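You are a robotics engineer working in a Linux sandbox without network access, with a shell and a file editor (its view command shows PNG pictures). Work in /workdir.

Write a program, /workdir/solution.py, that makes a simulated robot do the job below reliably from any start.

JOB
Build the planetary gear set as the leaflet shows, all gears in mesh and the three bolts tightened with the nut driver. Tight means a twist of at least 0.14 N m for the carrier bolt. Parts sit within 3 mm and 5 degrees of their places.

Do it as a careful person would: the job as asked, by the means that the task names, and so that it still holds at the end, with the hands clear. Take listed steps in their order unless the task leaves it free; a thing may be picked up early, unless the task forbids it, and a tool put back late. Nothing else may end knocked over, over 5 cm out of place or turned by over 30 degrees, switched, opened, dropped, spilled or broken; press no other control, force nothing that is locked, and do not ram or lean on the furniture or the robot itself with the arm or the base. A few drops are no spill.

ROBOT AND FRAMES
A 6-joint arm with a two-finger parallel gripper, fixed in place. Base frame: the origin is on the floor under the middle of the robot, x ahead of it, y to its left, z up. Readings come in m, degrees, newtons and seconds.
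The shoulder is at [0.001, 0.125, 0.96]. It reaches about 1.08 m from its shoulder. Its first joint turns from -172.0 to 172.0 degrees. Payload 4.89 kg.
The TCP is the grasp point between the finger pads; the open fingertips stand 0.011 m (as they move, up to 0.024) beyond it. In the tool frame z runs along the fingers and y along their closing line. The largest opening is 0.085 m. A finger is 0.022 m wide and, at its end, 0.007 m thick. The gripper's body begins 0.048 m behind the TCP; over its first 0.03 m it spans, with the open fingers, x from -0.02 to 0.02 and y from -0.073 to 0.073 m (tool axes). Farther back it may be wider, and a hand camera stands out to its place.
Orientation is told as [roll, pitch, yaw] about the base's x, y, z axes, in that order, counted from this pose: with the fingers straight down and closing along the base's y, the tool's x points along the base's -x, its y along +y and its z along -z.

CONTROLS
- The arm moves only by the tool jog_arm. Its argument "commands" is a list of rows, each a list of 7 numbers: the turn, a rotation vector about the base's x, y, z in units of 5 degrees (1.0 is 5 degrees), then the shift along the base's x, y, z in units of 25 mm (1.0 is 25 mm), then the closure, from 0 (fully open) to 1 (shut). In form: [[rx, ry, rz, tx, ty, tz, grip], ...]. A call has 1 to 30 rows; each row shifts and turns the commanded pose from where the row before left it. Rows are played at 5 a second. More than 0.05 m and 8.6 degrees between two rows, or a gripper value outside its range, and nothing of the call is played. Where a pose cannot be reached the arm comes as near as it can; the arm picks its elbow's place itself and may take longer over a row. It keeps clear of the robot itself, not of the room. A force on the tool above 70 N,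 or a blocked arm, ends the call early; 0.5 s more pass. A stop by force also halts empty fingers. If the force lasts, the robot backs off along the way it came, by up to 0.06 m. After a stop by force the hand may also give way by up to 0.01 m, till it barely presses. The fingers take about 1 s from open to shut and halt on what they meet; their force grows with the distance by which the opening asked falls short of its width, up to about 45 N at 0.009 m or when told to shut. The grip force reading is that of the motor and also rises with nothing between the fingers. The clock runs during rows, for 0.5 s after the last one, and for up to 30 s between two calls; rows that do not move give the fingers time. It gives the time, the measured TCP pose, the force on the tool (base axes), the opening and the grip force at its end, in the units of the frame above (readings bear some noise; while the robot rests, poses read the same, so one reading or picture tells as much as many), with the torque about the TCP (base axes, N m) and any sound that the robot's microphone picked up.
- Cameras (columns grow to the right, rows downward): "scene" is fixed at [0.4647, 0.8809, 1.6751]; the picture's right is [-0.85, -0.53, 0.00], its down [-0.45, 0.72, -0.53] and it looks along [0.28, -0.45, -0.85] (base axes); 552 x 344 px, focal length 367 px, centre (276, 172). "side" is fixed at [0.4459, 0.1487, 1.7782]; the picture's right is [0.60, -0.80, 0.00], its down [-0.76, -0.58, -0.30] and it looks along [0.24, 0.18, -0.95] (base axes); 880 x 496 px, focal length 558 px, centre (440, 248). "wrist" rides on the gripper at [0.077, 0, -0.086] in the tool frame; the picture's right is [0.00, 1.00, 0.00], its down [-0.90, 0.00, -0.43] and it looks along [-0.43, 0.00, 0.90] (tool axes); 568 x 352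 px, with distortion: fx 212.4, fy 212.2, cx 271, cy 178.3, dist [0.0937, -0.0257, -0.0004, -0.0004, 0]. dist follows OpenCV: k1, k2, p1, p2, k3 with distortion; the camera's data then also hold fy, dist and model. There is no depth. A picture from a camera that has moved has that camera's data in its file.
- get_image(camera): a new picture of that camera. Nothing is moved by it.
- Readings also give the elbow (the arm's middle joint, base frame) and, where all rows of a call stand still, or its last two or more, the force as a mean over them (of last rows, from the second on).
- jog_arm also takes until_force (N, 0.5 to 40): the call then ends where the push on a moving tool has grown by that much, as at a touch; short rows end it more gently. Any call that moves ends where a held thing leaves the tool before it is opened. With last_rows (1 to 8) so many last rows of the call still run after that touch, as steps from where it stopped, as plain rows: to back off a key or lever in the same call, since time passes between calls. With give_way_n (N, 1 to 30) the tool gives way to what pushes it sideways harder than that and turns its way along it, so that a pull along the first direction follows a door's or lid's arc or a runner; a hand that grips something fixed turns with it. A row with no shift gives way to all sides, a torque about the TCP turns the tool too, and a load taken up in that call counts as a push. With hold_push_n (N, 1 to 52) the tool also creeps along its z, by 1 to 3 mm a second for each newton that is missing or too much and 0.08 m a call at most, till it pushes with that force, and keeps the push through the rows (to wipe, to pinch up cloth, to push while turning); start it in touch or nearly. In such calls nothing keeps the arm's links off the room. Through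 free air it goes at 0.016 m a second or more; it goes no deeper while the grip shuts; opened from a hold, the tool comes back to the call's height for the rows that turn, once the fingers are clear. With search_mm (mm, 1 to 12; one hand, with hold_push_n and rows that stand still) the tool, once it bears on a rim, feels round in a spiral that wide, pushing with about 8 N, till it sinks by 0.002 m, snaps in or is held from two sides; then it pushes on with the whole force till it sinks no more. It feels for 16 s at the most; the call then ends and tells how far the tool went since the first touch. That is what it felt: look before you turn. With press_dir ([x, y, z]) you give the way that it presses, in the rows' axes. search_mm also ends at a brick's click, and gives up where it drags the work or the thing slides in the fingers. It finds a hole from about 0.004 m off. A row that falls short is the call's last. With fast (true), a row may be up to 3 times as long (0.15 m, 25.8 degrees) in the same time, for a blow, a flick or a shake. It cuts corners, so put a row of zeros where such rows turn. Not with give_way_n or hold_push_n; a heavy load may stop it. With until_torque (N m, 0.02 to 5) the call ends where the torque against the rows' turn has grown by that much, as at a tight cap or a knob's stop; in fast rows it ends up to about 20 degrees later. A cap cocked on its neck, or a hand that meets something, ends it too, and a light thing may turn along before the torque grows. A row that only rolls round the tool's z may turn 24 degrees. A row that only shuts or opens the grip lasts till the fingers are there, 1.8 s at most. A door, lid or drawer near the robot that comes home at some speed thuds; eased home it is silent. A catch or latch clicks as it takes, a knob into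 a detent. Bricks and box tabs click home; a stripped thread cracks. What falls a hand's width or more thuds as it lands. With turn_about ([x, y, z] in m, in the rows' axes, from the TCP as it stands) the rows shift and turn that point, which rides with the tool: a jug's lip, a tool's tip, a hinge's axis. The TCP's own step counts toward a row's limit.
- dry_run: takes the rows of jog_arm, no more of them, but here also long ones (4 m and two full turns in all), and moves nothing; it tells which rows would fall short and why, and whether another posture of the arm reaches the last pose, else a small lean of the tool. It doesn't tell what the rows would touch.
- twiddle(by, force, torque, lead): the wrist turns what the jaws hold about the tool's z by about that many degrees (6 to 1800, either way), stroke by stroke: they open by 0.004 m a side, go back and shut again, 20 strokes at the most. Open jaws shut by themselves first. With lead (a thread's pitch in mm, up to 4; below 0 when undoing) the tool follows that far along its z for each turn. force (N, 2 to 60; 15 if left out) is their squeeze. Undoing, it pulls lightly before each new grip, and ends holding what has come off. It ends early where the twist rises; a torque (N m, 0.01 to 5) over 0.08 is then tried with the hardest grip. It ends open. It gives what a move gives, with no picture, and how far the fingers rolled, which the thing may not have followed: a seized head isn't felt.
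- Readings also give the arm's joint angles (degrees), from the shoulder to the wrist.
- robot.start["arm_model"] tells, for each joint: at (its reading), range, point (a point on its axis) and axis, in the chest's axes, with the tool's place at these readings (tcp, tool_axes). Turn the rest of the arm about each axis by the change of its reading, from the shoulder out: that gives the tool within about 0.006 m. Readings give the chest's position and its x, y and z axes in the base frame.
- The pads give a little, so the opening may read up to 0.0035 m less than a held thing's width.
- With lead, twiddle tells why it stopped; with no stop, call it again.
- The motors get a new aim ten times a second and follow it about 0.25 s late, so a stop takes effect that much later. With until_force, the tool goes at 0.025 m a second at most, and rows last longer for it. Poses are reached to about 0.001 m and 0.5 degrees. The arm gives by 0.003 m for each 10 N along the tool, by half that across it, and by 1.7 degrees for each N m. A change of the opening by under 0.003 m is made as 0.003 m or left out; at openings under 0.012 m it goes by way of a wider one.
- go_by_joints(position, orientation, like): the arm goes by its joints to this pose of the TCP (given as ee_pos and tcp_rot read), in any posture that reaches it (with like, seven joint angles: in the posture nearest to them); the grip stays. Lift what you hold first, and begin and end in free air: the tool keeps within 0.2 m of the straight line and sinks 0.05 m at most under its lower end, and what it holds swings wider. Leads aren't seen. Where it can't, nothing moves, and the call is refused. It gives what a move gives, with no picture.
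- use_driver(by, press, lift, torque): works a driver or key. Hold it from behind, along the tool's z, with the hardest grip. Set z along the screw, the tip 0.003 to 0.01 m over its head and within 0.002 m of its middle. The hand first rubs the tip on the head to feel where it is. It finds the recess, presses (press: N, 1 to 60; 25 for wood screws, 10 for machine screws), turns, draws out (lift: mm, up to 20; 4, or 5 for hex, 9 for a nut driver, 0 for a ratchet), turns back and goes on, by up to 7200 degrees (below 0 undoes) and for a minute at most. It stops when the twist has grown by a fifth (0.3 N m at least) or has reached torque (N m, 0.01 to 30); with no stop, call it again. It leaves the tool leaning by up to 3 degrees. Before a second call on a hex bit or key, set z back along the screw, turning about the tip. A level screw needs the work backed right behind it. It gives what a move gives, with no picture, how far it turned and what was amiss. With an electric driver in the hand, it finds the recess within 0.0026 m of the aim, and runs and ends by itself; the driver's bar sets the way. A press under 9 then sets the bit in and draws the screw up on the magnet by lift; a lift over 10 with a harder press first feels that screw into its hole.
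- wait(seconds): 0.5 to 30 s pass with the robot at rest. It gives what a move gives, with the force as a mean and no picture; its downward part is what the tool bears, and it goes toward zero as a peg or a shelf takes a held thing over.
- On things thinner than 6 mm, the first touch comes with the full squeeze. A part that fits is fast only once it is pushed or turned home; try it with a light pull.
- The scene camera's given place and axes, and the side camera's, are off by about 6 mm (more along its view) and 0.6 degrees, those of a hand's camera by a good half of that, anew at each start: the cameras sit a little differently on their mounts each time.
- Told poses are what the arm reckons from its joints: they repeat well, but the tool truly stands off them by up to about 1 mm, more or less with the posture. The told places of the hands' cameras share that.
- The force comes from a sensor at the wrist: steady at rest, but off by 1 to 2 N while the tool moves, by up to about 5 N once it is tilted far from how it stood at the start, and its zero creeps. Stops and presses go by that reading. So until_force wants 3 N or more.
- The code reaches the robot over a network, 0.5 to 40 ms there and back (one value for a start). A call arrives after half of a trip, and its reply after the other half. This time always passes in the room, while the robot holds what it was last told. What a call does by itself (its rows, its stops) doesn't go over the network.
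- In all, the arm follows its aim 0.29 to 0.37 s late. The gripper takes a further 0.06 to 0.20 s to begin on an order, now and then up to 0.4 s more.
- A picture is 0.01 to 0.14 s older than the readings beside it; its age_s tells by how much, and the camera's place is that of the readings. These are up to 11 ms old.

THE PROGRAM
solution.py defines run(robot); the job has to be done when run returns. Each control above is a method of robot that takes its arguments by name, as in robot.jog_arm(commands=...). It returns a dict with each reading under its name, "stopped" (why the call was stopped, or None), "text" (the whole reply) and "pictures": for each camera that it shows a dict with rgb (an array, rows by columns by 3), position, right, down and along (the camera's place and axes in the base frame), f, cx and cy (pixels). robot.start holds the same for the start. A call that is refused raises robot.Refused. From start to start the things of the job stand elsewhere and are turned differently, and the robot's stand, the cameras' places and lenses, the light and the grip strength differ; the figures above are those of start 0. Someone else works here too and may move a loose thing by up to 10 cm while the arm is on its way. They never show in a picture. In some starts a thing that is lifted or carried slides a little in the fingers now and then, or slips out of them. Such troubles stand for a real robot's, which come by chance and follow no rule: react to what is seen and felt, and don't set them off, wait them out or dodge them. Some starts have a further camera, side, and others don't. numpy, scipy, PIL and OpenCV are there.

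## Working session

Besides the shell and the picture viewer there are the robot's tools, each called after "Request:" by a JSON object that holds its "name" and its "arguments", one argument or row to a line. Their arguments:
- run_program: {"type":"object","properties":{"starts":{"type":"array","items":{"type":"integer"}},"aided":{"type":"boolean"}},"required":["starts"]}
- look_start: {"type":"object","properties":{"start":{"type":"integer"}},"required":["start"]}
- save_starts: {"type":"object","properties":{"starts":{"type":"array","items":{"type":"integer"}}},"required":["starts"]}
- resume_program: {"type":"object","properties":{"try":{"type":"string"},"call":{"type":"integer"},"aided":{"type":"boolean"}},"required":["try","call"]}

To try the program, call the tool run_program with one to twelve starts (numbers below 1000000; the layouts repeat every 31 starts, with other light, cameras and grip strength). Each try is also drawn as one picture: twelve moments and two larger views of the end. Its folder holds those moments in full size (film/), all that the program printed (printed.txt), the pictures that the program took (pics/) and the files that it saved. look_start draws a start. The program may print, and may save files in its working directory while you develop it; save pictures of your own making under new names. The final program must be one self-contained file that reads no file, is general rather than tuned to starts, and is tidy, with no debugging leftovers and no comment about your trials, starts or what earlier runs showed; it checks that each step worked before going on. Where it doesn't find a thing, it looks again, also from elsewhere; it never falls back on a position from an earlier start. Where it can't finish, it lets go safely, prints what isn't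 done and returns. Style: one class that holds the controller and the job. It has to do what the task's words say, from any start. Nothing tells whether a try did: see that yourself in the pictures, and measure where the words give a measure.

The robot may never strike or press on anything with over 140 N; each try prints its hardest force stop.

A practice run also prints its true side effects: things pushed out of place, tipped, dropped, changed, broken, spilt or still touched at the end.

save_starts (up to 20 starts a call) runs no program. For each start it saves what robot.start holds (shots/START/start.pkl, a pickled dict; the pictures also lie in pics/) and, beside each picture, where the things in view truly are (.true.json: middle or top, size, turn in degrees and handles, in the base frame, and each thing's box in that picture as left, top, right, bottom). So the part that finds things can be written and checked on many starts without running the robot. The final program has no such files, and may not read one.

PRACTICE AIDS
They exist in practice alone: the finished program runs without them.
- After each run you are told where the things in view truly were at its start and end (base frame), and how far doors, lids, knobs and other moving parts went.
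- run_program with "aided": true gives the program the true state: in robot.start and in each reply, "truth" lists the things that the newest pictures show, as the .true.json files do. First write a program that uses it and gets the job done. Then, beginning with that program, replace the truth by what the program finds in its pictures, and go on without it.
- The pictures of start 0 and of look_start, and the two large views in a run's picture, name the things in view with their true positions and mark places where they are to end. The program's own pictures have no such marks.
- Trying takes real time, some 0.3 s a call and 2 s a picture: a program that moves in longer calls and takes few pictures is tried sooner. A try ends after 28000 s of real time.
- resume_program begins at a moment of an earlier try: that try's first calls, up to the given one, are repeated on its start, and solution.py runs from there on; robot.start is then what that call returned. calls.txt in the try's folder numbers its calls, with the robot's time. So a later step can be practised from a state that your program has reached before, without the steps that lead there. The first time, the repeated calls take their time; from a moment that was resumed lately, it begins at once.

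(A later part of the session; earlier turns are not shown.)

```bash
cd /workdir; cat src/a_geometry.py src/b_parts.py
```

```text
"""Builds the planetary gear set of the leaflet with a six-joint arm and its wrist camera.

Lengths are in millimetres and angles in degrees.  A hand pose is the array
[x, y, z, yaw, pitch, roll] of the TCP; a positive pitch lifts the camera over the fingers.
A part's pose is its origin, in the middle of its underside, and its axes.
"""
import contextlib
import functools
import itertools
from types import SimpleNamespace as Record

import cv2
import numpy as np
from scipy import ndimage, optimize
from scipy.spatial.transform import Rotation

ORIGIN = np.zeros(3)
UP = np.array([0.0, 0.0, 1.0])
YAW = np.array([0.0, 0.0, 0.0, 1.0, 0.0, 0.0])
FINGERS_DOWN = np.diag([-1.0, 1.0, -1.0])
NOMINAL_BENCH_HEIGHT = 740.0


# ---------------------------------------------------------------- geometry

def changed(record, **fields):
    return Record(**{**vars(record), **fields})


def wrap(angle, period=360.0):
    return (angle + period / 2) % period - period / 2


def heading(angle):
    """Level unit vectors at these angles about the vertical."""
    angle = np.radians(angle)
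    return np.stack([np.cos(angle), np.sin(angle), np.zeros_like(angle)], axis=-1)


def bearing(vector):
    return np.degrees(np.arctan2(vector[..., 1], vector[..., 0]))


def unit(vector):
    return vector / np.maximum(np.linalg.norm(vector, axis=-1, keepdims=True), 1e-9)


def level_gap(first, second):
    return np.linalg.norm(np.asarray(first)[..., :2] - np.asarray(second)[..., :2], axis=-1)


def turned(yaw=0.0, pitch=0.0, roll=0.0):
    return Rotation.from_euler("xyz", [roll, pitch, yaw], degrees=True).as_matrix()


def frame(origin, axes=None):
    return Record(origin=np.array(origin, float), axes=np.eye(3) if axes is None else axes)


def hand_frame(hand):
    return frame(hand[:3], turned(*hand[3:]) @ FINGERS_DOWN)


def to_world(pose, points):
    return np.asarray(points, float) @ pose.axes.T + pose.origin


def compose(outer, inner):
    return frame(to_world(outer, inner.origin), outer.axes @ inner.axes)


def relative(outer, pose):
    return frame((pose.origin - outer.origin) @ outer.axes, outer.axes.T @ pose.axes)


def nudged(pose, change, pivot=None):
    """A pose shifted by the first three numbers and turned by the last three, about a pivot or its origin."""
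    turn, pivot = Rotation.from_rotvec(change[3:], degrees=True).as_matrix(), pose.origin if pivot is None else pivot
    return frame(pivot + turn @ (pose.origin - pivot) + change[:3], turn @ pose.axes)


def spin_of(pose):
    return float(bearing(pose.axes[:, 0]))


def lean_of(pose):
    return float(np.degrees(np.arccos(np.clip(pose.axes[2, 2], -1, 1))))


def corners(xs, ys, zs):
    return np.array(list(itertools.product(xs, ys, zs)), float)


def circle(radius, z=0.0, count=24):
    return radius * heading(np.arange(count) * 360.0 / count) + z * UP

# ---------------------------------------------------------------- the parts

def solid(radius, bottom, top, weight=1.0, at=ORIGIN, inner=0.0):
    """A cylinder, or with an inner radius a tube; weight is the trust put in its outline."""
    normals = circle(1.0, count=int(np.clip(4 * radius, 16, 80)))
    return Record(middle=at, rim=at + radius * normals, normals=normals, radius=radius, inner=inner,
                  bottom=bottom, top=top, weight=weight, dark=False)


def face(radius, z, weight=1.0, at=ORIGIN):
    """A circular edge on an upper face."""
    return solid(radius, None, z, weight, at)


def bore(radius, z, weight=1.0, at=ORIGIN):
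    """The mouth of a hole, which is darker than its surroundings."""
    return changed(face(radius, z, weight, at), dark=True)


def slab(length, width, top, weight=1.0, at=ORIGIN):
    """A box, of which only the upper edges are looked for."""
    normals = np.repeat(heading(np.arange(4) * 90.0), 16, axis=0)
    along = np.tile(np.linspace(-1, 1, 16), 4)[:, None] * np.cross(UP, normals)
    return Record(middle=at, rim=at + (normals + along) * [length / 2, width / 2, 0], normals=normals,
                  radius=None, inner=0.0, bottom=0.0, top=top, weight=weight, dark=False)


def placed(shape, pose, weight=1.0):
    """The pieces of an upright shape, moved to a pose within another part."""
    lift, level = pose.origin[2], frame(pose.origin * [1, 1, 0], pose.axes)
    return [changed(piece, middle=to_world(level, piece.middle), rim=to_world(level, piece.rim),
                    normals=piece.normals @ pose.axes.T, top=piece.top + lift, weight=piece.weight * weight,
                    bottom=None if piece.bottom is None else piece.bottom + lift) for piece in shape]


def bodies(shape, pose):
    """The solid pieces of a shape as convex sets of points; a wide tube comes in sectors."""
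    sets = []
    for piece in (piece for piece in shape if piece.bottom is not None):
        rims = [piece.rim]
        if piece.inner > 30:
            walls = np.stack([piece.rim, piece.middle + piece.inner * piece.normals], axis=1)
            rims = [np.roll(walls, -first, axis=0)[:5:2].reshape(-1, 3) for first in range(0, len(walls), 4)]
        sets += [to_world(pose, np.vstack([rim + piece.bottom * UP, rim + piece.top * UP])) for rim in rims]
    return sets


def kind_of(name, count, radius, height, shape, **more):
    """A kind of thing.

    period: the turn after which it looks the same, if it is not round.
    colour, band: the colour map in which the survey finds it, between these radii.
    middle: the height of the middle of its bulk.
    grip: the width that the fingers take, the height of the contact and that of the fingertips.
    leans, side_grip: how its axis leans when it lies on its side, and from which height the fingers take it then.
    drop: how far over its seat it is let go, where the fingers have no room to follow.
    """
    traits = dict(period=None, colour="steel", band=(0, radius), middle=height / 2, grip=None, teeth=None,
                  leans=(), side_grip=None, drop=0.0)
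    return Record(name=name, count=count, radius=radius, height=height, shape=shape, **{**traits, **more})


PINS = 41.25 * heading(np.array([0.0, 120.0, 240.0]))
POSTS = 42.0 * heading(np.array([60.0, 180.0, 300.0]))
CARRIER_FLOOR, GEAR_SEAT, POST_TOP, PIN_TOP = 10.0, 12.0, 31.0, 35.0
BLOCK_TOP, PEG_TOP, RACK_TOP = 9.0, 18.0, 29.0
PEGS = corners((-72, -24, 24, 72), (27,), (0,))
RACK_HOLES = corners((18, 48, 78), (-29,), (0,))
SHANK_LENGTH, THREAD_LENGTH, THREAD_PITCH, TIGHT_TIP = 16.0, 6.0, 1.0, 20.0
SOCKET_SEAT, SOCKET_DEPTH = 32.0, 8.0
RING_WALL = 62.2

CARRIER = kind_of("carrier", 1, 71, PIN_TOP, [
    solid(71, 0, CARRIER_FLOOR, 0), face(70.6, CARRIER_FLOOR, 0.5), solid(5, 0, 24, 0), face(4.75, 24.6),
    *(piece for at in PINS for piece in (solid(5.8, 0, PIN_TOP - 1, 0, at), face(5.85, PIN_TOP - 1, 1, at))),
    *(piece for at in POSTS for piece in (solid(7, 0, POST_TOP, 0, at), face(7, POST_TOP, 0.5, at),
                                          bore(3.1, POST_TOP, 1, at)))], period=120)
WASHER = kind_of("bronze washer", 4, 15, 2, [solid(15, 0, 2, inner=6.8), face(6.8, 2, 0.3)],
                 colour="bronze", grip=(30, 1, -2.5), drop=5.0)
NEEDLE = kind_of("needle bearing", 3, 9, 18, [solid(9, 0, 18, inner=6.2), bore(6.2, 18)],
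                 colour="brass", grip=(18, 11, 4), leans=(90,), side_grip=10.5)
PLANET = kind_of("planet gear", 3, 21, 18, [solid(21, 0, 18, 0, inner=9.4), bore(9.4, 18), face(15.6, 18, 0.3)],
                 grip=(41.5, 11, 4), teeth=Record(count=15, radii=(17.8,), z=18))
SUN = kind_of("sun gear", 1, 24.5, 56, [solid(24.5, 0, 18, 0), solid(10, 18, 56), solid(11, 38, 52, 0)],
              middle=16, grip=(22.4, 46, 36), teeth=Record(count=18, radii=(21.5,), z=18), leans=(90, 110), side_grip=36)
RING = kind_of("ring gear", 1, 68, 33, [solid(68, 0, 33, inner=65), solid(65, 0, 18, 0, inner=57.5), face(65, 33)],
               colour="dark", band=(58, 69), grip=(11.5, 9, 0.6), teeth=Record(count=48, radii=(59.5, 61), z=18), drop=11.0)
PLATE = kind_of("carrier plate", 1, 53, 20, [
    solid(53, 0, 5), solid(17, 5, 20, 0.5, inner=11.3), bore(11.3, 20),
    *(face(6.2, 5, 1, at) for at in PINS), *(bore(3.3, 5, 1, at) for at in POSTS)], period=120, grip=(34, 13, 7))
THRUST = kind_of("thrust bearing", 1, 21, 10, [solid(21, 0, 10, inner=11.2), face(11.2, 10)], grip=(42, 6, 2))
BOLT = kind_of("bolt", 3, 6.5, 25, [solid(2.5, 0, SHANK_LENGTH), solid(6.5, SHANK_LENGTH, 17), solid(5.4, 17, 25)],
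               colour="brass", band=(0, 9), grip=(10, 22, 18.5), leans=(85,), side_grip=19.5)
BOLT_HEAD = BOLT.shape[1:]
DRIVER = kind_of("nut driver", 1, 15, 109, [
    solid(7, 5, 30, 0), solid(3, 30, 52, 0), solid(15, 63, 102), solid(13, 102, 111, 0), face(13, 111)],
    colour="blue", middle=85, grip=(30, 88, 68), leans=(84,), side_grip=72)
STAND = kind_of("driver's stand", 1, 34, 27, [slab(55, 55, 27), bore(8.5, 27, 2)], period=90)
BLOCK = kind_of("wooden block", 1, 56, RACK_TOP, [
    slab(210, 110, BLOCK_TOP), slab(94, 30, RACK_TOP, 0.3, RACK_HOLES[1]),
    *(solid(10, 0, PEG_TOP, 0, at) for at in PEGS), *(bore(3.6, RACK_TOP, 2, at) for at in RACK_HOLES)],
    period=360, colour="wood")


def assembly_shape(fitted, weight=0.5):
    """The carrier with the parts that are fitted to it."""
    return CARRIER.shape + [piece for part in fitted for piece in placed(part.kind.shape, part.seat, weight)]


def middle_of(thing):
    return to_world(thing.pose, thing.kind.middle * UP)


def resting_poses(kind, spot):
    """The ways in which a thing can rest on a spot of a level surface."""
    spins = np.arange(0, kind.period, 6) if kind.period else (0,)
    poses = [frame(spot, turned(spin)) for spin in spins]
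    if kind is BOLT:
        poses = [frame(spot + kind.height * UP, turned(pitch=180))]
    for lean in kind.leans:
        tipped = frame(-kind.middle * turned(0, lean)[:, 2], turned(0, lean))
        lift = -np.vstack(bodies(kind.shape, tipped))[:, 2].min()
        poses += [compose(frame(spot + lift * UP, turned(direction)), tipped)
                  for direction in np.arange(0, 180 if kind is NEEDLE else 360, 15)]
    return poses
```

```bash
cd /workdir; cat src/c_vision.py src/d_survey.py
```

```text
# ---------------------------------------------------------------- pictures

def project(view, points):
    """Pixel positions of points of the base frame."""
    local = (points - view.eye) @ view.axes.T
    depth = np.maximum(local[..., 2], 1.0)
    x, y = local[..., 0] / depth, local[..., 1] / depth
    k1, k2, p1, p2, k3 = view.dist
    r2 = np.minimum(x * x + y * y, 3.0)
    gain = 1 + r2 * (k1 + r2 * (k2 + r2 * k3))
    u = x * gain + 2 * p1 * x * y + p2 * (r2 + 2 * x * x)
    v = y * gain + 2 * p2 * x * y + p1 * (r2 + 2 * y * y)
    return np.stack([view.cx + view.fx * u, view.cy + view.fy * v], axis=-1)


def sample(image, pixels, outside=0.0):
    """Interpolated values of an image at pixel positions."""
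    where = [pixels[..., 1], pixels[..., 0]]
    if image.ndim == 2:
        return ndimage.map_coordinates(image, where, order=1, cval=outside)
    return np.stack([sample(image[..., k], pixels, outside) for k in range(image.shape[2])], axis=-1)


def mounted(view, mount):
    """A view whose camera stands at its told place, corrected by the mount's shift and turn."""
    return changed(view, eye=view.told.origin + mount[:3] @ view.told.axes,
                   axes=Rotation.from_rotvec(mount[3:], degrees=True).as_matrix() @ view.told.axes)


def edges_of(image):
    """An image with its grain and a field whose complex values hold twice the angle of its edges."""
    slope = (cv2.Sobel(image, cv2.CV_32F, 1, 0) + 1j * cv2.Sobel(image, cv2.CV_32F, 0, 1)) / 8
    power = (np.abs(slope) ** 2).sum(axis=2)
    grain = float(np.sqrt(np.median(power))) + 0.3
    field = (slope ** 2).sum(axis=2) / (power + (2.5 * grain) ** 2)
    return dict(image=image, grain=grain, edges=field.astype(np.complex64))


def make_view(picture, mount):
    """A picture with its camera, its colour ratios against the green bench and its edges."""
    left, _, right = np.linalg.svd([picture["right"], picture["down"], picture["along"]])
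    image = cv2.GaussianBlur(picture["rgb"].astype(np.float32), (0, 0), 0.7)
    logs = np.log(image + 8)
    red, blue, light = logs[..., 0] - logs[..., 1], logs[..., 2] - logs[..., 1], logs.mean(axis=2)
    green = (red < -0.08) & (blue < 0) & (red + blue < -0.25)
    red, blue = (ratio - (np.median(ratio[green]) if green.any() else -0.25) for ratio in (red, blue))
    view = Record(
        told=frame(1000 * np.asarray(picture["position"]), left @ right),
        fx=picture["f"], fy=picture.get("fy", picture["f"]), cx=picture["cx"], cy=picture["cy"],
        dist=picture.get("dist", np.zeros(5)), red=red, blue=blue, light=light,
        clear=np.pad(np.ones((len(red) - 4, len(red[0]) - 4), np.float32), 2),
        hues=edges_of(np.dstack([25 * light, 100 * red, 60 * blue])), **edges_of(image))
    return mounted(view, mount)


def suited(views, kind):
    """The views with the edges that show a kind best: brass shows by its hue, and shadows have none."""
    return [changed(view, **view.hues) for view in views] if kind.colour == "brass" else views


def hidden(view, solids):
    """A copy of a view in which the outlines of these convex point sets count as unseen."""
    clear = view.clear.copy()
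    for points in solids:
        hull = cv2.convexHull(np.clip(project(view, points), -4000, 4000).round().astype(np.int32))
        cv2.fillConvexPoly(clear, hull, 0.0)
        cv2.polylines(clear, [hull], True, 0.0, 2)
    return changed(view, clear=clear)


def covered(points, eye, shape):
    """Which points the round pieces of a shape hide from an eye, all in the shape's frame."""
    hides = np.zeros(len(points), bool)
    rays = eye - points
    climbs = np.where(np.abs(rays[:, 2]) < 1e-6, 1e-6, rays[:, 2])
    for piece in shape:
        if piece.bottom is None or piece.radius is None:
            continue
        ends = (np.array([[piece.bottom + 0.3], [piece.top - 0.3]]) - points[:, 2]) / climbs
        enter, leave = np.clip(np.sort(ends, axis=0), 0, 1)
        starts, runs = (points - piece.middle)[:, :2], rays[:, :2]
        closest = np.clip(-(starts * runs).sum(axis=1) / ((runs ** 2).sum(axis=1) + 1e-9), enter, leave)
        near, first, last = (np.linalg.norm(starts + share[:, None] * runs, axis=1) for share in (closest, enter, leave))
        hides |= (leave > enter) & (near < piece.radius - 0.4) & (np.maximum(first, last) > piece.inner + 0.4)
    return hides


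def outline(shape, pose, view):
    """The visible edges of a shape: points in its own frame, their pixels and their outward directions."""
    eye = (view.eye - pose.origin) @ pose.axes
    rows = []
    for piece in (piece for piece in shape if piece.weight > 0):
        walled = piece.bottom is not None and piece.radius is not None
        for z, facing in ((piece.top, 1), (piece.bottom, -1))[:1 + walled]:
            points = piece.rim + z * UP
            face_seen = facing * (eye[2] - z) > 0
            wall_seen = ((eye - points) * piece.normals).sum(axis=1) > 0
            weights = np.where(wall_seen != face_seen, 1.0, 0.5 * face_seen) if walled else np.full(len(points), face_seen)
            rows.append((points, np.cross(UP, piece.normals), piece.normals,
                         np.full(len(points), piece.dark), weights * piece.weight))
        if walled:
            heights = np.arange(piece.bottom + 0.5, piece.top, 0.8)[:, None] * UP
            for side in np.outer([1, -1], unit(np.cross(UP, eye - piece.middle))):
                count = len(heights)
                rows.append((piece.middle + piece.radius * side + heights, np.tile(UP, (count, 1)),
                             np.tile(side, (count, 1)), np.zeros(count, bool), np.full(count, piece.weight)))
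    columns = [np.concatenate(column) for column in zip(*rows)]
    keep = (columns[-1] > 0) & ~covered(columns[0], eye, shape)
    points, tangents, normals, dark, weights = (column[keep] for column in columns)
    pixels, ahead, outward = project(view, to_world(pose, [points, points + 0.1 * tangents, points + 0.1 * normals]))
    across = unit(ahead - pixels)[:, ::-1] * [1, -1]
    across *= np.where((across * (outward - pixels)).sum(axis=1) < 0, -1, 1)[:, None]
    return Record(points=points, pixels=pixels, across=across, dark=dark, weights=weights)


def agreement(view, pixels, across, weights):
    """Mean agreement, from -1 to 1, of the picture's edges with model edges at these pixels."""
    height, width = view.clear.shape
    columns = np.clip(pixels[..., 0].round().astype(int), 0, width - 1)
    rows = np.clip(pixels[..., 1].round().astype(int), 0, height - 1)
    seen = view.clear[rows, columns] * weights
    match = (view.edges[rows, columns] * (across[:, 0] - 1j * across[:, 1]) ** 2).real
    return (match * seen).sum(axis=-1) / np.maximum(seen.sum(axis=-1), 0.35 * weights.sum() + 1e-9)


def search(views, shape, guesses, radius, step=1.0):
    """The best of these poses, each shifted level by up to radius."""
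    ticks = np.arange(-int(radius / step), int(radius / step) + 1) * step
    shifts = corners(ticks, ticks, (0,))
    shifts = shifts[np.linalg.norm(shifts, axis=1) <= radius]
    scores = np.zeros((len(guesses), len(shifts)))
    for (row, pose), view in itertools.product(enumerate(guesses), views):
        edges = outline(shape, pose, view)
        pixels = project(view, to_world(pose, edges.points) + shifts[:, None])
        scores[row] += agreement(view, pixels, edges.across, edges.weights)
    row, column = np.unravel_index(scores.argmax(), scores.shape)
    return frame(guesses[row].origin + shifts[column], guesses[row].axes)


def nearest_edges(view, edges, reach):
    """For each model point, the place of the picture's edge across it, and a weight."""
    ticks = np.arange(-reach - 1, reach + 1.01, 0.25)
    lines = edges.pixels[:, None] + ticks[:, None] * edges.across[:, None]
    profile = sample(view.image, lines)
    steps, ticks = profile[:, 6:] - profile[:, :-6], ticks[3:-3]
    strength = np.linalg.norm(steps, axis=2) * (~edges.dark[:, None] | (steps.sum(axis=2) > 0))
    peaks = (strength[:, 1:-1] >= strength[:, :-2]) & (strength[:, 1:-1] > strength[:, 2:])
    merit = peaks * strength[:, 1:-1] * np.exp(-0.5 * (ticks[1:-1] / (0.6 * reach)) ** 2)
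    rows, best = np.arange(len(merit)), merit.argmax(axis=1) + 1
    before, peak, after = (strength[rows, best + k] for k in (-1, 0, 1))
    offsets = ticks[best] + 0.125 * (before - after) / np.minimum(before - 2 * peak + after, -1e-6)
    usable = (merit.max(axis=1) > 0) & (sample(view.clear, lines).min(axis=1) > 0.99)
    weights = usable * edges.weights * np.clip(peak / (6 * view.grain) - 0.3, 0, 1)
    return edges.pixels + (usable * offsets)[:, None] * edges.across, weights


def score_of(views, shape, pose):
    outlines = [outline(shape, pose, view) for view in views]
    return float(np.mean([agreement(view, edges.pixels, edges.across, edges.weights)
                          for view, edges in zip(views, outlines)]))


def refine(views, shape, pose, slack, pivot=None):
    """Fits a shape to the edges in some views.

    slack says how far the pose may be off: along x, y, z and about x, y, z.
    """
    def posed(change):
        return nudged(pose, change * slack, pivot)

    def misses(change):
        moved = posed(change)
        return np.concatenate([((project(view, to_world(moved, edges.points)) - places) * edges.across).sum(axis=1)
                               for view, edges, (places, _) in zip(views, outlines, matches)])

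    change = np.zeros(6)
    for reach in (2.5, 2.0, 1.5, 1.5):
        outlines = [outline(shape, posed(change), view) for view in views]
        matches = [nearest_edges(view, edges, reach) for view, edges in zip(views, outlines)]
        trust = np.concatenate([weights for _, weights in matches])
        errors = misses(change)
        slopes = np.stack([(misses(change + 0.01 * row) - errors) / 0.01 for row in np.eye(6)], axis=1)
        step = np.zeros(6)
        for _ in range(4):
            weighted = slopes.T * trust / (1 + ((errors + slopes @ step) / (0.25 * reach)) ** 2)
            step = -np.linalg.solve(weighted @ slopes + np.eye(6), weighted @ errors + change)
        change += step
    return posed(change)


def fit_mount(views, poses, marks):
    """The camera's true mount and a part's pose, from the poses at which it appears in several views."""
    pixels = [project(view, to_world(pose, marks)) for view, pose in zip(views, poses)]
    level = frame(poses[0].origin, turned(spin_of(poses[0])))
    slack = np.array([8, 8, 8, 0.05, 0.05, 5, 4, 4, 5, 0.4, 0.4, 0.4])

    def misses(change):
        points = to_world(nudged(level, (change * slack)[:6]), marks)
        errors = [project(mounted(view, (change * slack)[6:]), points) - seen for view, seen in zip(views, pixels)]
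        return np.concatenate([np.ravel(errors) / 0.5, change])

    change = optimize.least_squares(misses, np.zeros(12), loss="soft_l1").x * slack
    return change[6:], nudged(level, change[:6])


def tooth_phase(views, pose, teeth):
    """The angle of a gear's teeth about its axis, in its own frame, and how clearly they show."""
    angles = np.arange(720) * 0.5
    span = len(angles) // teeth.count
    total, seen = 0j, 1.0
    for view, radius in itertools.product(views, teeth.radii):
        pixels = project(view, to_world(pose, circle(radius, teeth.z, len(angles))))
        clear = ndimage.minimum_filter1d(sample(view.clear, pixels) > 0.99, span, mode="wrap")
        values = sample(view.light, pixels) + 1.5 * sample(view.red, pixels)
        values -= ndimage.uniform_filter1d(values, span, mode="wrap")
        total += (clear * values * np.exp(1j * np.radians(teeth.count * angles))).sum()
        seen += clear.sum()
    return np.degrees(np.angle(total)) / teeth.count, abs(total) / seen

# ---------------------------------------------------------------- the bench from above

def chart_of(low, high, cell):
    """A grid of square cells over a part of the level plane."""
    xs, ys = (np.arange(low[k], high[k], cell, dtype=np.float32) for k in (0, 1))
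    points = np.stack([*np.meshgrid(xs, ys), np.zeros((len(ys), len(xs)), np.float32)], axis=-1)
    return Record(low=np.array(low[:2], float), cell=cell, points=points, size=points.shape[:2])


def cells_of(chart, points):
    """The column and row of the cells in which these points lie."""
    cells = ((np.asarray(points)[..., :2] - chart.low) / chart.cell).round().astype(np.int32)
    return np.clip(cells, 0, np.array(chart.size[::-1], np.int32) - 1)


def look_up(chart, values, points):
    cells = cells_of(chart, points)
    return values[cells[..., 1], cells[..., 0]]


def area_of(chart, points):
    """The cells within the convex outline of some points."""
    cells = ((points[:, :2] - chart.low) / chart.cell).round().astype(np.int32)
    return cv2.fillConvexPoly(np.zeros(chart.size, np.uint8), cv2.convexHull(cells), 1) > 0


def footprint(chart, thing):
    return area_of(chart, np.vstack(bodies(thing.shape, thing.pose)))


def depth_within(chart, area):
    """The distance of each cell of an area from its border."""
    return chart.cell * cv2.distanceTransform(area.astype(np.uint8), cv2.DIST_L2, 5)


def largest_patch(area):
    labels, count = ndimage.label(area)
    if count == 0:
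        return area
    return labels == 1 + np.bincount(labels.ravel())[1:].argmax()


def colours_at(views, chart, height):
    """For each view, the colour ratios and the light of a level plane, and the cells that it sees well."""
    points = chart.points + np.float32(height * UP)
    for view in views:
        pixels = project(view, points).astype(np.float32)
        layers = cv2.remap(np.dstack([view.red, view.blue, view.light, view.clear]), pixels, None, cv2.INTER_LINEAR)
        seen = (layers[..., 3] > 0.99) & (level_gap(points, view.eye) < 1.4 * (view.eye[2] - height))
        yield layers[..., 0], layers[..., 1], layers[..., 2], seen


def bare_bench(views, chart, height):
    """The cells in which any view sees the bench top itself."""
    bare = np.zeros(chart.size, bool)
    for red, blue, _, seen in colours_at(views, chart, height):
        bare |= seen & (np.hypot(red, blue) < 0.11)
    return largest_patch(depth_within(chart, bare) > 1.5 * chart.cell)


def colour_maps(views, chart, height):
    """Maps, from 0 to 1, of how much each cell shows the colours that the things have at their heights."""
    tests = dict(steel=lambda red, blue, light: np.minimum(np.hypot(red, blue) / 0.25, (0.55 - red) / 0.15),
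                 wood=lambda red, blue, light: (red - 0.35) / 0.15,
                 brass=lambda red, blue, light: (-blue - 0.355 * red) / 0.25,
                 bronze=lambda red, blue, light: (red - 0.62) / 0.15,
                 dark=lambda red, blue, light: -light / 0.8,
                 blue=lambda red, blue, light: (blue - red - 0.4) / 0.3)
    layers = {}
    for lift, names in ((8, ("steel", "wood")), (12, ("brass", "bronze", "dark")), (20, ("brass", "dark", "blue")), (85, ("blue",))):
        sums, count = np.zeros((len(names), *chart.size), np.float32), np.full(chart.size, 0.01, np.float32)
        for red, blue, light, seen in colours_at(views, chart, height + lift):
            bench = seen & (np.hypot(red, blue) < 0.11)
            light = light - (np.median(light[bench]) if bench.any() else 0)
            sums += [seen * np.clip(tests[name](red, blue, light), 0, 1) for name in names]
            count += seen
        layers.update({(name, lift): layer for name, layer in zip(names, sums / count)})
    return dict(steel=layers["steel", 8], wood=layers["wood", 8], bronze=layers["bronze", 12], dark=layers["dark", 12],
                brass=np.maximum(layers["brass", 12], 0.6 * layers["steel", 8]),
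                brass_on_wood=np.maximum(layers["brass", 20], layers["dark", 20]),
                blue=np.maximum(layers["blue", 20], layers["blue", 85]))


def likely_spots(chart, colour, band, count):
    """The places where a colour fills a band of radii and not what lies round that band."""
    ticks = np.arange(-int((band[1] + 10) / chart.cell), int((band[1] + 10) / chart.cell) + 1) * chart.cell
    radii = np.hypot(*np.meshgrid(ticks, ticks))
    inside = (radii >= band[0]) & (radii <= band[1])
    around = (radii >= band[0] - 20) & (radii <= band[1] + 10) & (np.abs(radii - np.clip(radii, *band)) > 4)
    response = cv2.filter2D(colour, -1, (inside / inside.sum() - around / around.sum()).astype(np.float32))
    spots = []
    while len(spots) < count and response.max() > 0.06:
        spots.append(chart.points[np.unravel_index(response.argmax(), chart.size)].astype(float))
        response[level_gap(chart.points, spots[-1]) < band[1] + 8] = 0
    return spots


def best_views(views, point, count=4):
    """Those of the views that show a point from nearest by."""
    showing = [view for view in views if sample(view.clear, project(view, point + circle(12, count=6))).min() > 0.99]
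    return sorted(showing, key=lambda view: np.linalg.norm(view.eye - point))[:count]


def recognise(views, kind, shape, guesses, radius):
    """The thing of a kind that fits the views best near some guessed poses."""
    views = suited(views, kind)
    pose = search(views, shape, guesses, radius, max(1.25, radius / 12))
    lean = 8 if 45 < lean_of(pose) < 135 else 0
    pose = refine(views, shape, pose, (3, 3, 1.5, lean, lean, 8 if kind.period or lean else 0))
    return Record(kind=kind, shape=shape, pose=pose, score=score_of(views, shape, pose), checked=False)


def settled(views, thing, floor):
    """A thing that is fitted anew as resting on a floor, unless it lies on its side and is seen to be propped up."""
    views, lying = suited(views, thing.kind), 45 < lean_of(thing.pose) < 135
    points = np.vstack(bodies(thing.kind.shape, thing.pose))
    foot = points[points[:, 2].argmin()] if lean_of(thing.pose) > 45 else thing.pose.origin
    ray = foot - views[-1].eye
    shift = ray * (floor - foot[2]) / ray[2]
    lean = 3 * (lying and thing.kind is BOLT)
    slack = (2, 2, 0, lean, lean, 2 * bool(thing.kind.period or lying))
    pose = refine(views, thing.shape, frame(thing.pose.origin + shift, thing.pose.axes), slack, foot + shift)
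    score = score_of(views, thing.shape, pose)
    return thing if lying and score < thing.score - 0.12 else changed(thing, pose=pose, score=score)


def floor_at(spot, bench, things):
    """The height of the level surface on which a small thing at this spot rests."""
    for thing in things:
        local = relative(thing.pose, frame(spot)).origin
        if thing.kind is BLOCK and level_gap(RACK_HOLES, local).min() < 7:
            return bench + RACK_TOP - SHANK_LENGTH
        if thing.kind is BLOCK and abs(local[0]) < 105 and abs(local[1]) < 55:
            return bench + (PEG_TOP if level_gap(PEGS, local).min() < 11 else BLOCK_TOP)
        if thing.kind is CARRIER and level_gap(local, ORIGIN) < CARRIER.radius:
            return bench + CARRIER_FLOOR
    return bench


def find_block(views, chart, wood, bench):
    patch = largest_patch(wood > 0.5)
    if patch.sum() * chart.cell ** 2 < 8000:
        return []
    middle, size, angle = cv2.minAreaRect(chart.points[patch][:, :2].astype(np.float32))
    spot = np.array([*middle, bench])
    guesses = [frame(spot, turned(angle + 90 * (size[0] < size[1]) + turn)) for turn in (0, 180)]
    return [recognise(best_views(views, spot), BLOCK, BLOCK.shape, guesses, 8)]


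def spots_for(kind, chart, maps, things, bare, count):
    """The places at which it is worth looking for a kind, given the larger things."""
    standing = [thing.pose.origin * [1, 1, 0] for thing in things if thing.kind is DRIVER and lean_of(thing.pose) < 45]
    if kind is STAND and standing:
        return standing
    if kind.colour != "brass":
        return likely_spots(chart, maps[kind.colour], kind.band, count + 4)
    known = np.any([bare, *(footprint(chart, thing) for thing in things)], axis=0)
    enclosed = depth_within(chart, depth_within(chart, ~known) < 25) > 29
    spots = likely_spots(chart, maps["brass"] * enclosed, kind.band, count + 3)
    for block in (thing for thing in things if thing.kind is BLOCK):
        spots += likely_spots(chart, maps["brass_on_wood"] * footprint(chart, block), kind.band, 3)
    return spots


def candidates_at(views, kind, spot, fitted):
    """What a thing of a kind would be like at a spot: one candidate, or none if no view shows the spot."""
    views = best_views(views, spot + kind.height / 2 * UP)
    shape, guesses = kind.shape, resting_poses(kind, spot)
    if kind is CARRIER and fitted:
        shape = assembly_shape(fitted)
        guesses = [frame(spot, turned(fitted[-1].carrier_spin + turn)) for turn in range(-60, 60, 6)]
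    return [recognise(views, kind, shape, guesses, 11 if kind.leans else 8)] if views else []


def find_things(views, chart, bench, bare, known, fitted, held):
    """The things on the bench, other than the fitted and held parts; known ones are also sought where they were."""
    def missing(kind):
        return kind.count - sum(part.kind is kind for part in (*things, *fitted, *held))

    maps = colour_maps(views, chart, bench)
    things = find_block(views, chart, maps["wood"], bench)
    for group in ((CARRIER, RING, PLATE), (DRIVER,), (STAND,), (SUN, PLANET, THRUST), (WASHER,), (NEEDLE, BOLT)):
        count, candidates = sum(map(missing, group)), []
        if group[0] is WASHER:
            tall = [points for thing in things if thing.kind in (SUN, DRIVER) for points in bodies(thing.shape, thing.pose)]
            views = [hidden(view, tall) for view in views]
        for kind in filter(missing, group):
            for spot in spots_for(kind, chart, maps, things, bare, count):
                candidates += candidates_at(views, kind, spot + floor_at(spot, bench, things) * UP, fitted)
            for thing in (thing for thing in known if thing.kind is kind):
                showing = best_views(views, middle_of(thing))
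                candidates += [recognise(showing, kind, thing.shape, [thing.pose], 4)] if showing else []
        for thing in sorted(candidates, key=lambda thing: -thing.score):
            spare = 2 * (thing.kind.colour == "brass")
            least = 0.15 if thing.kind in (CARRIER, STAND) else 0.22
            if thing.score > least and missing(thing.kind) + spare > 0 and not any(overlap(thing, other) for other in things):
                things.append(thing)
                gaps = level_gap(chart.points, middle_of(thing))
                for colour in maps.values():
                    colour[(gaps < thing.kind.radius + 5) & (gaps > thing.kind.band[0] - 8)] = 0
    return things


def overlap(thing, other):
    """Whether two things would take up the same room."""
    gap = level_gap(middle_of(thing), middle_of(other))
    if other.kind is BLOCK:
        return thing.kind.radius > 20 and gap < BLOCK.radius
    if thing.kind is STAND and other.kind is DRIVER or other.kind is RING and gap + thing.kind.radius < RING.band[0]:
        return False
    return gap < 0.85 * (thing.kind.radius + other.kind.radius) + 12 * (thing.score < 0.3)
```

```bash
cd /workdir; cat src/e_robot.py src/f_grasps.py
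```

```text
# ---------------------------------------------------------------- the arm and the room that it needs

SHOULDER = np.array([60.0, 0.0, 960.0])
UPPER_ARM, FOREARM, WRIST_OFFSET, WRIST_LINK, TOOL_LENGTH, LINK_RADIUS = 425.0, 392.0, 134.0, 100.0, 242.0, 58.0
FULL_OPENING, PAD_WIDTH = 85.0, 22.0
MARGINS = (2, 4, 8, 14, 22)


def arm_at(hand):
    """How far the arm is stretched at a hand pose, the angles of its end joints and the middles of its links."""
    tool = hand_frame(hand)
    wrist = tool.origin - TOOL_LENGTH * tool.axes[:, 2]
    swing = bearing(wrist - SHOULDER) - np.degrees(np.arcsin(WRIST_OFFSET / max(level_gap(wrist, SHOULDER), WRIST_OFFSET)))
    side = heading(swing + 90)
    link = unit(np.cross(tool.axes[:, 2], side))
    end = wrist - WRIST_LINK * link - WRIST_OFFSET * side
    span = np.linalg.norm(end - SHOULDER)
    inward = unit(SHOULDER - end)
    bend = np.arccos(np.clip((FOREARM ** 2 + span ** 2 - UPPER_ARM ** 2) / (2 * FOREARM * span), -1, 1))
    forearm = np.cos(bend) * inward + np.sin(bend) * np.cross(side, inward)
    links = np.vstack([np.linspace(wrist, wrist - WRIST_LINK * link, 3), end + 0.5 * WRIST_OFFSET * side,
                       np.linspace(end, end + 250 * forearm, 6), wrist + 50 * tool.axes[:, 2]])
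    return Record(span=span, swing=swing, twist=bearing(-link @ tool.axes * [1, -1, 1]), links=links)


def reachable(hand, reserve=4.0):
    arm = arm_at(hand)
    return 230 < arm.span < UPPER_ARM + FOREARM - reserve and abs(arm.twist) < 172 - 2 * reserve and abs(arm.swing) < 165


def unwound(hand):
    """The same hand pose, with the yaw at which the last joint takes it."""
    arm = arm_at(hand)
    yaw = arm.swing - arm.twist
    return np.array([*hand[:3], yaw + wrap(hand[3] - yaw), *hand[4:]])


def hand_at(pose):
    """The hand pose of a tool frame."""
    angles = Rotation.from_matrix(pose.axes @ FINGERS_DOWN).as_euler("xyz", degrees=True)
    return unwound(np.concatenate([pose.origin, angles[::-1]]))


def hand_holding(grip, pose):
    """The hand pose that brings a part to a pose, given the part's pose in the tool frame."""
    return hand_at(compose(pose, relative(grip, frame(ORIGIN))))


def shifted(hand, shift):
    return hand + np.concatenate([shift, np.zeros(3)])


def fingertip(opening):
    """How far the fingertips stand beyond the TCP; they swing on an arc."""
    return float(np.interp(opening, [0, 13, 26, 38, 51, 68, 85], [23.8, 24.1, 23.6, 22.5, 20.6, 16.7, 10.9]))


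def loft(first, second, counts):
    """Points that fill the body between two rectangles, each given as (x from, x to, y from, y to, z)."""
    layers = np.linspace(first, second, counts[2])
    return np.vstack([corners(np.linspace(*row[:2], counts[0]), np.linspace(*row[2:4], counts[1]), row[4:]) for row in layers])


@functools.lru_cache(maxsize=None)
def gripper(opening):
    """The fingers and the rest of the hand as convex sets of points in the tool frame."""
    tip, half = fingertip(opening), opening / 2
    knuckle = (-15, 15, half, half + 23, tip - 40)
    joint = (-21, 21, max(half - 12, 0), half + 35, tip - 58)
    finger = [loft((-11, 11, half, half + 7, tip), (-11, 11, half, half + 8, tip - 40), (6, 3, 9)),
              loft((-8, 8, half + 1, half + 11, tip - 8), knuckle, (4, 3, 7))]
    linkage = [loft(knuckle, joint, (4, 4, 3)), loft(joint, (-21, 21, 0, half + 35, -78), (4, 6, 4))]
    sides = np.array([[1, 1, 1], [1, -1, 1]])
    return Record(
        fingers=[side * points for side in sides for points in finger],
        linkage=[side * points for side in sides for points in linkage],
        body=np.vstack([*(circle(41, z, 20) for z in range(-85, -190, -13)),
                        loft((-54, -35, -20, 20, -83), (-54, -35, -20, 20, -128), (2, 4, 4)),
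                        loft((62, 90, -14, 14, -80), (72, 100, -14, 14, -115), (3, 3, 4))]))


def relief_of(chart, surroundings, things):
    """The heights of everything on the bench, widened by each of the margins and by the arm's radius."""
    heights = surroundings.copy()
    solids = [points for thing in things for points in bodies(thing.shape, thing.pose)]
    for points in sorted(solids, key=lambda points: points[:, 2].max()):
        cv2.fillConvexPoly(heights, cv2.convexHull(cells_of(chart, points)), float(points[:, 2].max()))
    heights = np.maximum(heights, surroundings)
    sizes = [2 * int(margin / chart.cell) + 1 for margin in (*MARGINS, LINK_RADIUS)]
    return Record(chart=chart, layers=[cv2.dilate(heights, cv2.getStructuringElement(cv2.MORPH_ELLIPSE, (size, size)))
                                       for size in sizes])


def lift_needed(relief, hand, opening, level, load=()):
    """How far a hand, with the points of its load, has to rise to keep the margin of this level."""
    tool, parts = hand_frame(hand), gripper(round(opening))
    groups = [(to_world(tool, np.vstack([*parts.fingers, *load])), level),
              (to_world(tool, np.vstack([*parts.linkage, parts.body])) - 4 * UP, min(level + 2, len(MARGINS) - 1)),
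              (arm_at(hand).links - LINK_RADIUS * UP, -1)]
    return max((look_up(relief.chart, relief.layers[layer], points) - points[:, 2]).max() for points, layer in groups)


def margin_at(relief, hand, opening):
    """The widest margin that a hand keeps on its way down to a pose, or 0 if it can't get there."""
    margin = 0
    if reachable(hand) and reachable(shifted(hand, 60 * UP)):
        for level, width in enumerate(MARGINS[:-1]):
            if lift_needed(relief, hand, opening, level) > 0:
                break
            margin = width
    return margin


def crowding(thing, hand, opening):
    """A measure of how near the hand comes to the round pieces of a thing; a touch counts as 1."""
    parts = gripper(round(opening))
    points = to_world(relative(thing.pose, hand_frame(hand)), np.vstack([*parts.fingers, *parts.linkage, parts.body]))
    total = 0.0
    for piece in (piece for piece in thing.shape if piece.bottom is not None and piece.radius):
        radii = level_gap(points, piece.middle)
        total += np.exp(-np.max([radii - piece.radius, piece.inner - radii, points[:, 2] - piece.top], axis=0).min() / 3)
    return total


def pad_chord(drop, pitch):
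    """Where a level line, at a height above a pad's lowest corner, enters and leaves the pad."""
    tilt = np.radians(max(abs(pitch), 1e-3))
    behind = drop * np.tan(tilt)
    return -behind, min(drop / np.tan(tilt), PAD_WIDTH / np.cos(tilt) - behind)


def pinching(point, drop, width, yaw, pitch):
    """The hand pose at which the pads meet on a point, with their lowest corners a drop below it."""
    side = 1 if pitch >= 0 else -1
    corner = point - drop * UP + side * np.mean(pad_chord(drop, pitch)) * heading(yaw)
    origin = corner - turned(yaw, pitch) @ FINGERS_DOWN @ [-side * PAD_WIDTH / 2, 0, fingertip(width)]
    return unwound(np.array([*origin, yaw, pitch, 0.0]))


def path_between(start, goal, height_needed):
    """Hand poses that lead from one to another over everything in between, or None."""
    middle = (start + goal) / 2
    inward = unit((SHOULDER - middle[:3]) * [1, 1, 0])
    for bulge in (0, 60, 140, 240):
        length = level_gap(start, goal) + 2 * bulge
        shares = np.linspace(0, 1, 2 + int(max(length / 30, np.linalg.norm(goal[3:] - start[3:]) / 7.5)))[:, None]
        path = start + shares * (goal - start)
        path[:, :3] += bulge * np.sin(np.pi * shares) * inward
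        heights = np.array([max(hand[2], height_needed(hand)) for hand in path])
        steps = np.abs(np.arange(len(path))[:, None] - np.arange(len(path)))
        path[:, 2] = (heights - 15 * np.maximum(steps - 1, 0)).max(axis=1)
        twists = [arm_at(hand).twist for hand in path]
        if all(reachable(hand, 0) for hand in path) and np.abs(np.diff(twists)).max() < 90:
            return path
    return None

# ---------------------------------------------------------------- ways to take a part

FIT, RAISE, MOVE = "fit", "raise", "move"


def grasp_of(thing, purpose, cost, point, drop, yaw, pitch, width=None):
    """A way to take a thing: to fit it, to raise it upright or only to move it to a better place."""
    width = width or thing.kind.grip[0]
    hand = pinching(point, drop, width, yaw, pitch)
    cost += 0.02 * abs(wrap(yaw - bearing(point - SHOULDER))) + 0.5 * (pitch < 0)
    return Record(purpose=purpose, cost=cost, point=point, hand=hand, width=width)


def upright_grasps(thing, floor):
    kind, spin = thing.kind, spin_of(thing.pose)
    _, contact, tips = kind.grip
    point = to_world(thing.pose, contact * UP)
    drop = min(contact - tips, point[2] - floor - 0.3)
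    for yaw in spin + np.arange(0, 360, 15 if kind is RING else 12):
        if kind is RING:
            yield from (grasp_of(thing, purpose, cost, point + RING_WALL * heading(yaw + turn), drop, yaw, pitch)
                        for turn in (90, -90) for purpose, cost, pitch in ((FIT, 0, 0), (MOVE, 200, 20), (MOVE, 200, -20)))
            continue
        for pitch in (0, 8, -8, 16, -16, 25, -25, 33, -33, 40, -40, 46):
            direct = abs(pitch) < (20 if kind is WASHER else 1)
            yield grasp_of(thing, FIT if direct else MOVE, abs(pitch) + 200 * (not direct), point,
                           drop if direct else min(drop + 2, point[2] - floor - 1, contact - 6.5 * (kind is PLATE)), yaw, pitch)


def inverted_grasps(thing, floor):
    point = to_world(thing.pose, 21 * UP)
    for yaw, pitch in itertools.product(np.arange(0, 360, 12), (0, 15, -15, 30, -30, 42)):
        yield grasp_of(thing, MOVE, 200 + abs(pitch), point, point[2] - floor - 1, yaw, pitch)


def side_grasps(thing, floor):
    kind, ends = thing.kind, [thing.pose]
    if kind is NEEDLE:
        ends.append(compose(thing.pose, frame(kind.height * UP, turned(pitch=180))))
    for pose in ends:
        yaw = bearing(pose.axes[:, 2])
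        depth = min(to_world(pose, kind.side_grip * UP)[2] - floor - 1, kind.radius - 1, 10)
        ways = [(RAISE, 160 - pitch, 0, pitch) for pitch in (60, 53, 46)]
        ways += [(MOVE, 200 + abs(pitch) + abs(wrap(turn, 180)), turn, pitch)
                 for turn in (0, 15, -15, 30, -30, 180, 165, 195, 150, 210) for pitch in (0, 15, -15, 28, -28, 38, -38, 45)]
        for (purpose, cost, turn, pitch), drop in itertools.product(ways, (depth, depth - 2)):
            behind, ahead = pad_chord(drop, pitch)
            point = to_world(pose, (kind.side_grip + (ahead - behind) / 2 - 0.2 * abs(wrap(turn, 180))) * UP)
            grasp = grasp_of(thing, purpose, cost + 3 * (depth - drop), point, drop, yaw + turn, pitch)
            yield changed(grasp, pose=pose)
        crosswise = (90, 100, 80, -90, -100, -80) if kind.height < 30 else ()
        for turn, pitch in itertools.product(crosswise, (0, 15, -15, 28, -28, 38, -38, 45)):
            yield grasp_of(thing, MOVE, 250 + abs(pitch) + 2 * abs(abs(turn) - 90), middle_of(thing), depth,
                           yaw + turn, pitch, kind.height)


def best_grasp(thing, floor, relief):
    """The cheapest way to take a thing that keeps clear of all else, or None."""
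    lean = lean_of(thing.pose)
    ways = upright_grasps if lean < 45 else side_grasps if lean < 135 else inverted_grasps
    best = None
    for grasp in sorted(ways(thing, floor), key=lambda grasp: grasp.cost):
        if best and grasp.cost >= best.cost:
            break
        for play, penalty in ((12, 0), (6, 8)):
            margin = margin_at(relief, grasp.hand, grasp.width + play)
            cost = grasp.cost + penalty + {2: 12, 4: 5, 8: 1, 14: 0}.get(margin, np.inf)
            if cost < (best.cost if best else np.inf):
                best = Record(**{"pose": thing.pose, **vars(grasp), "cost": cost, "opening": grasp.width + play})
    return best
```

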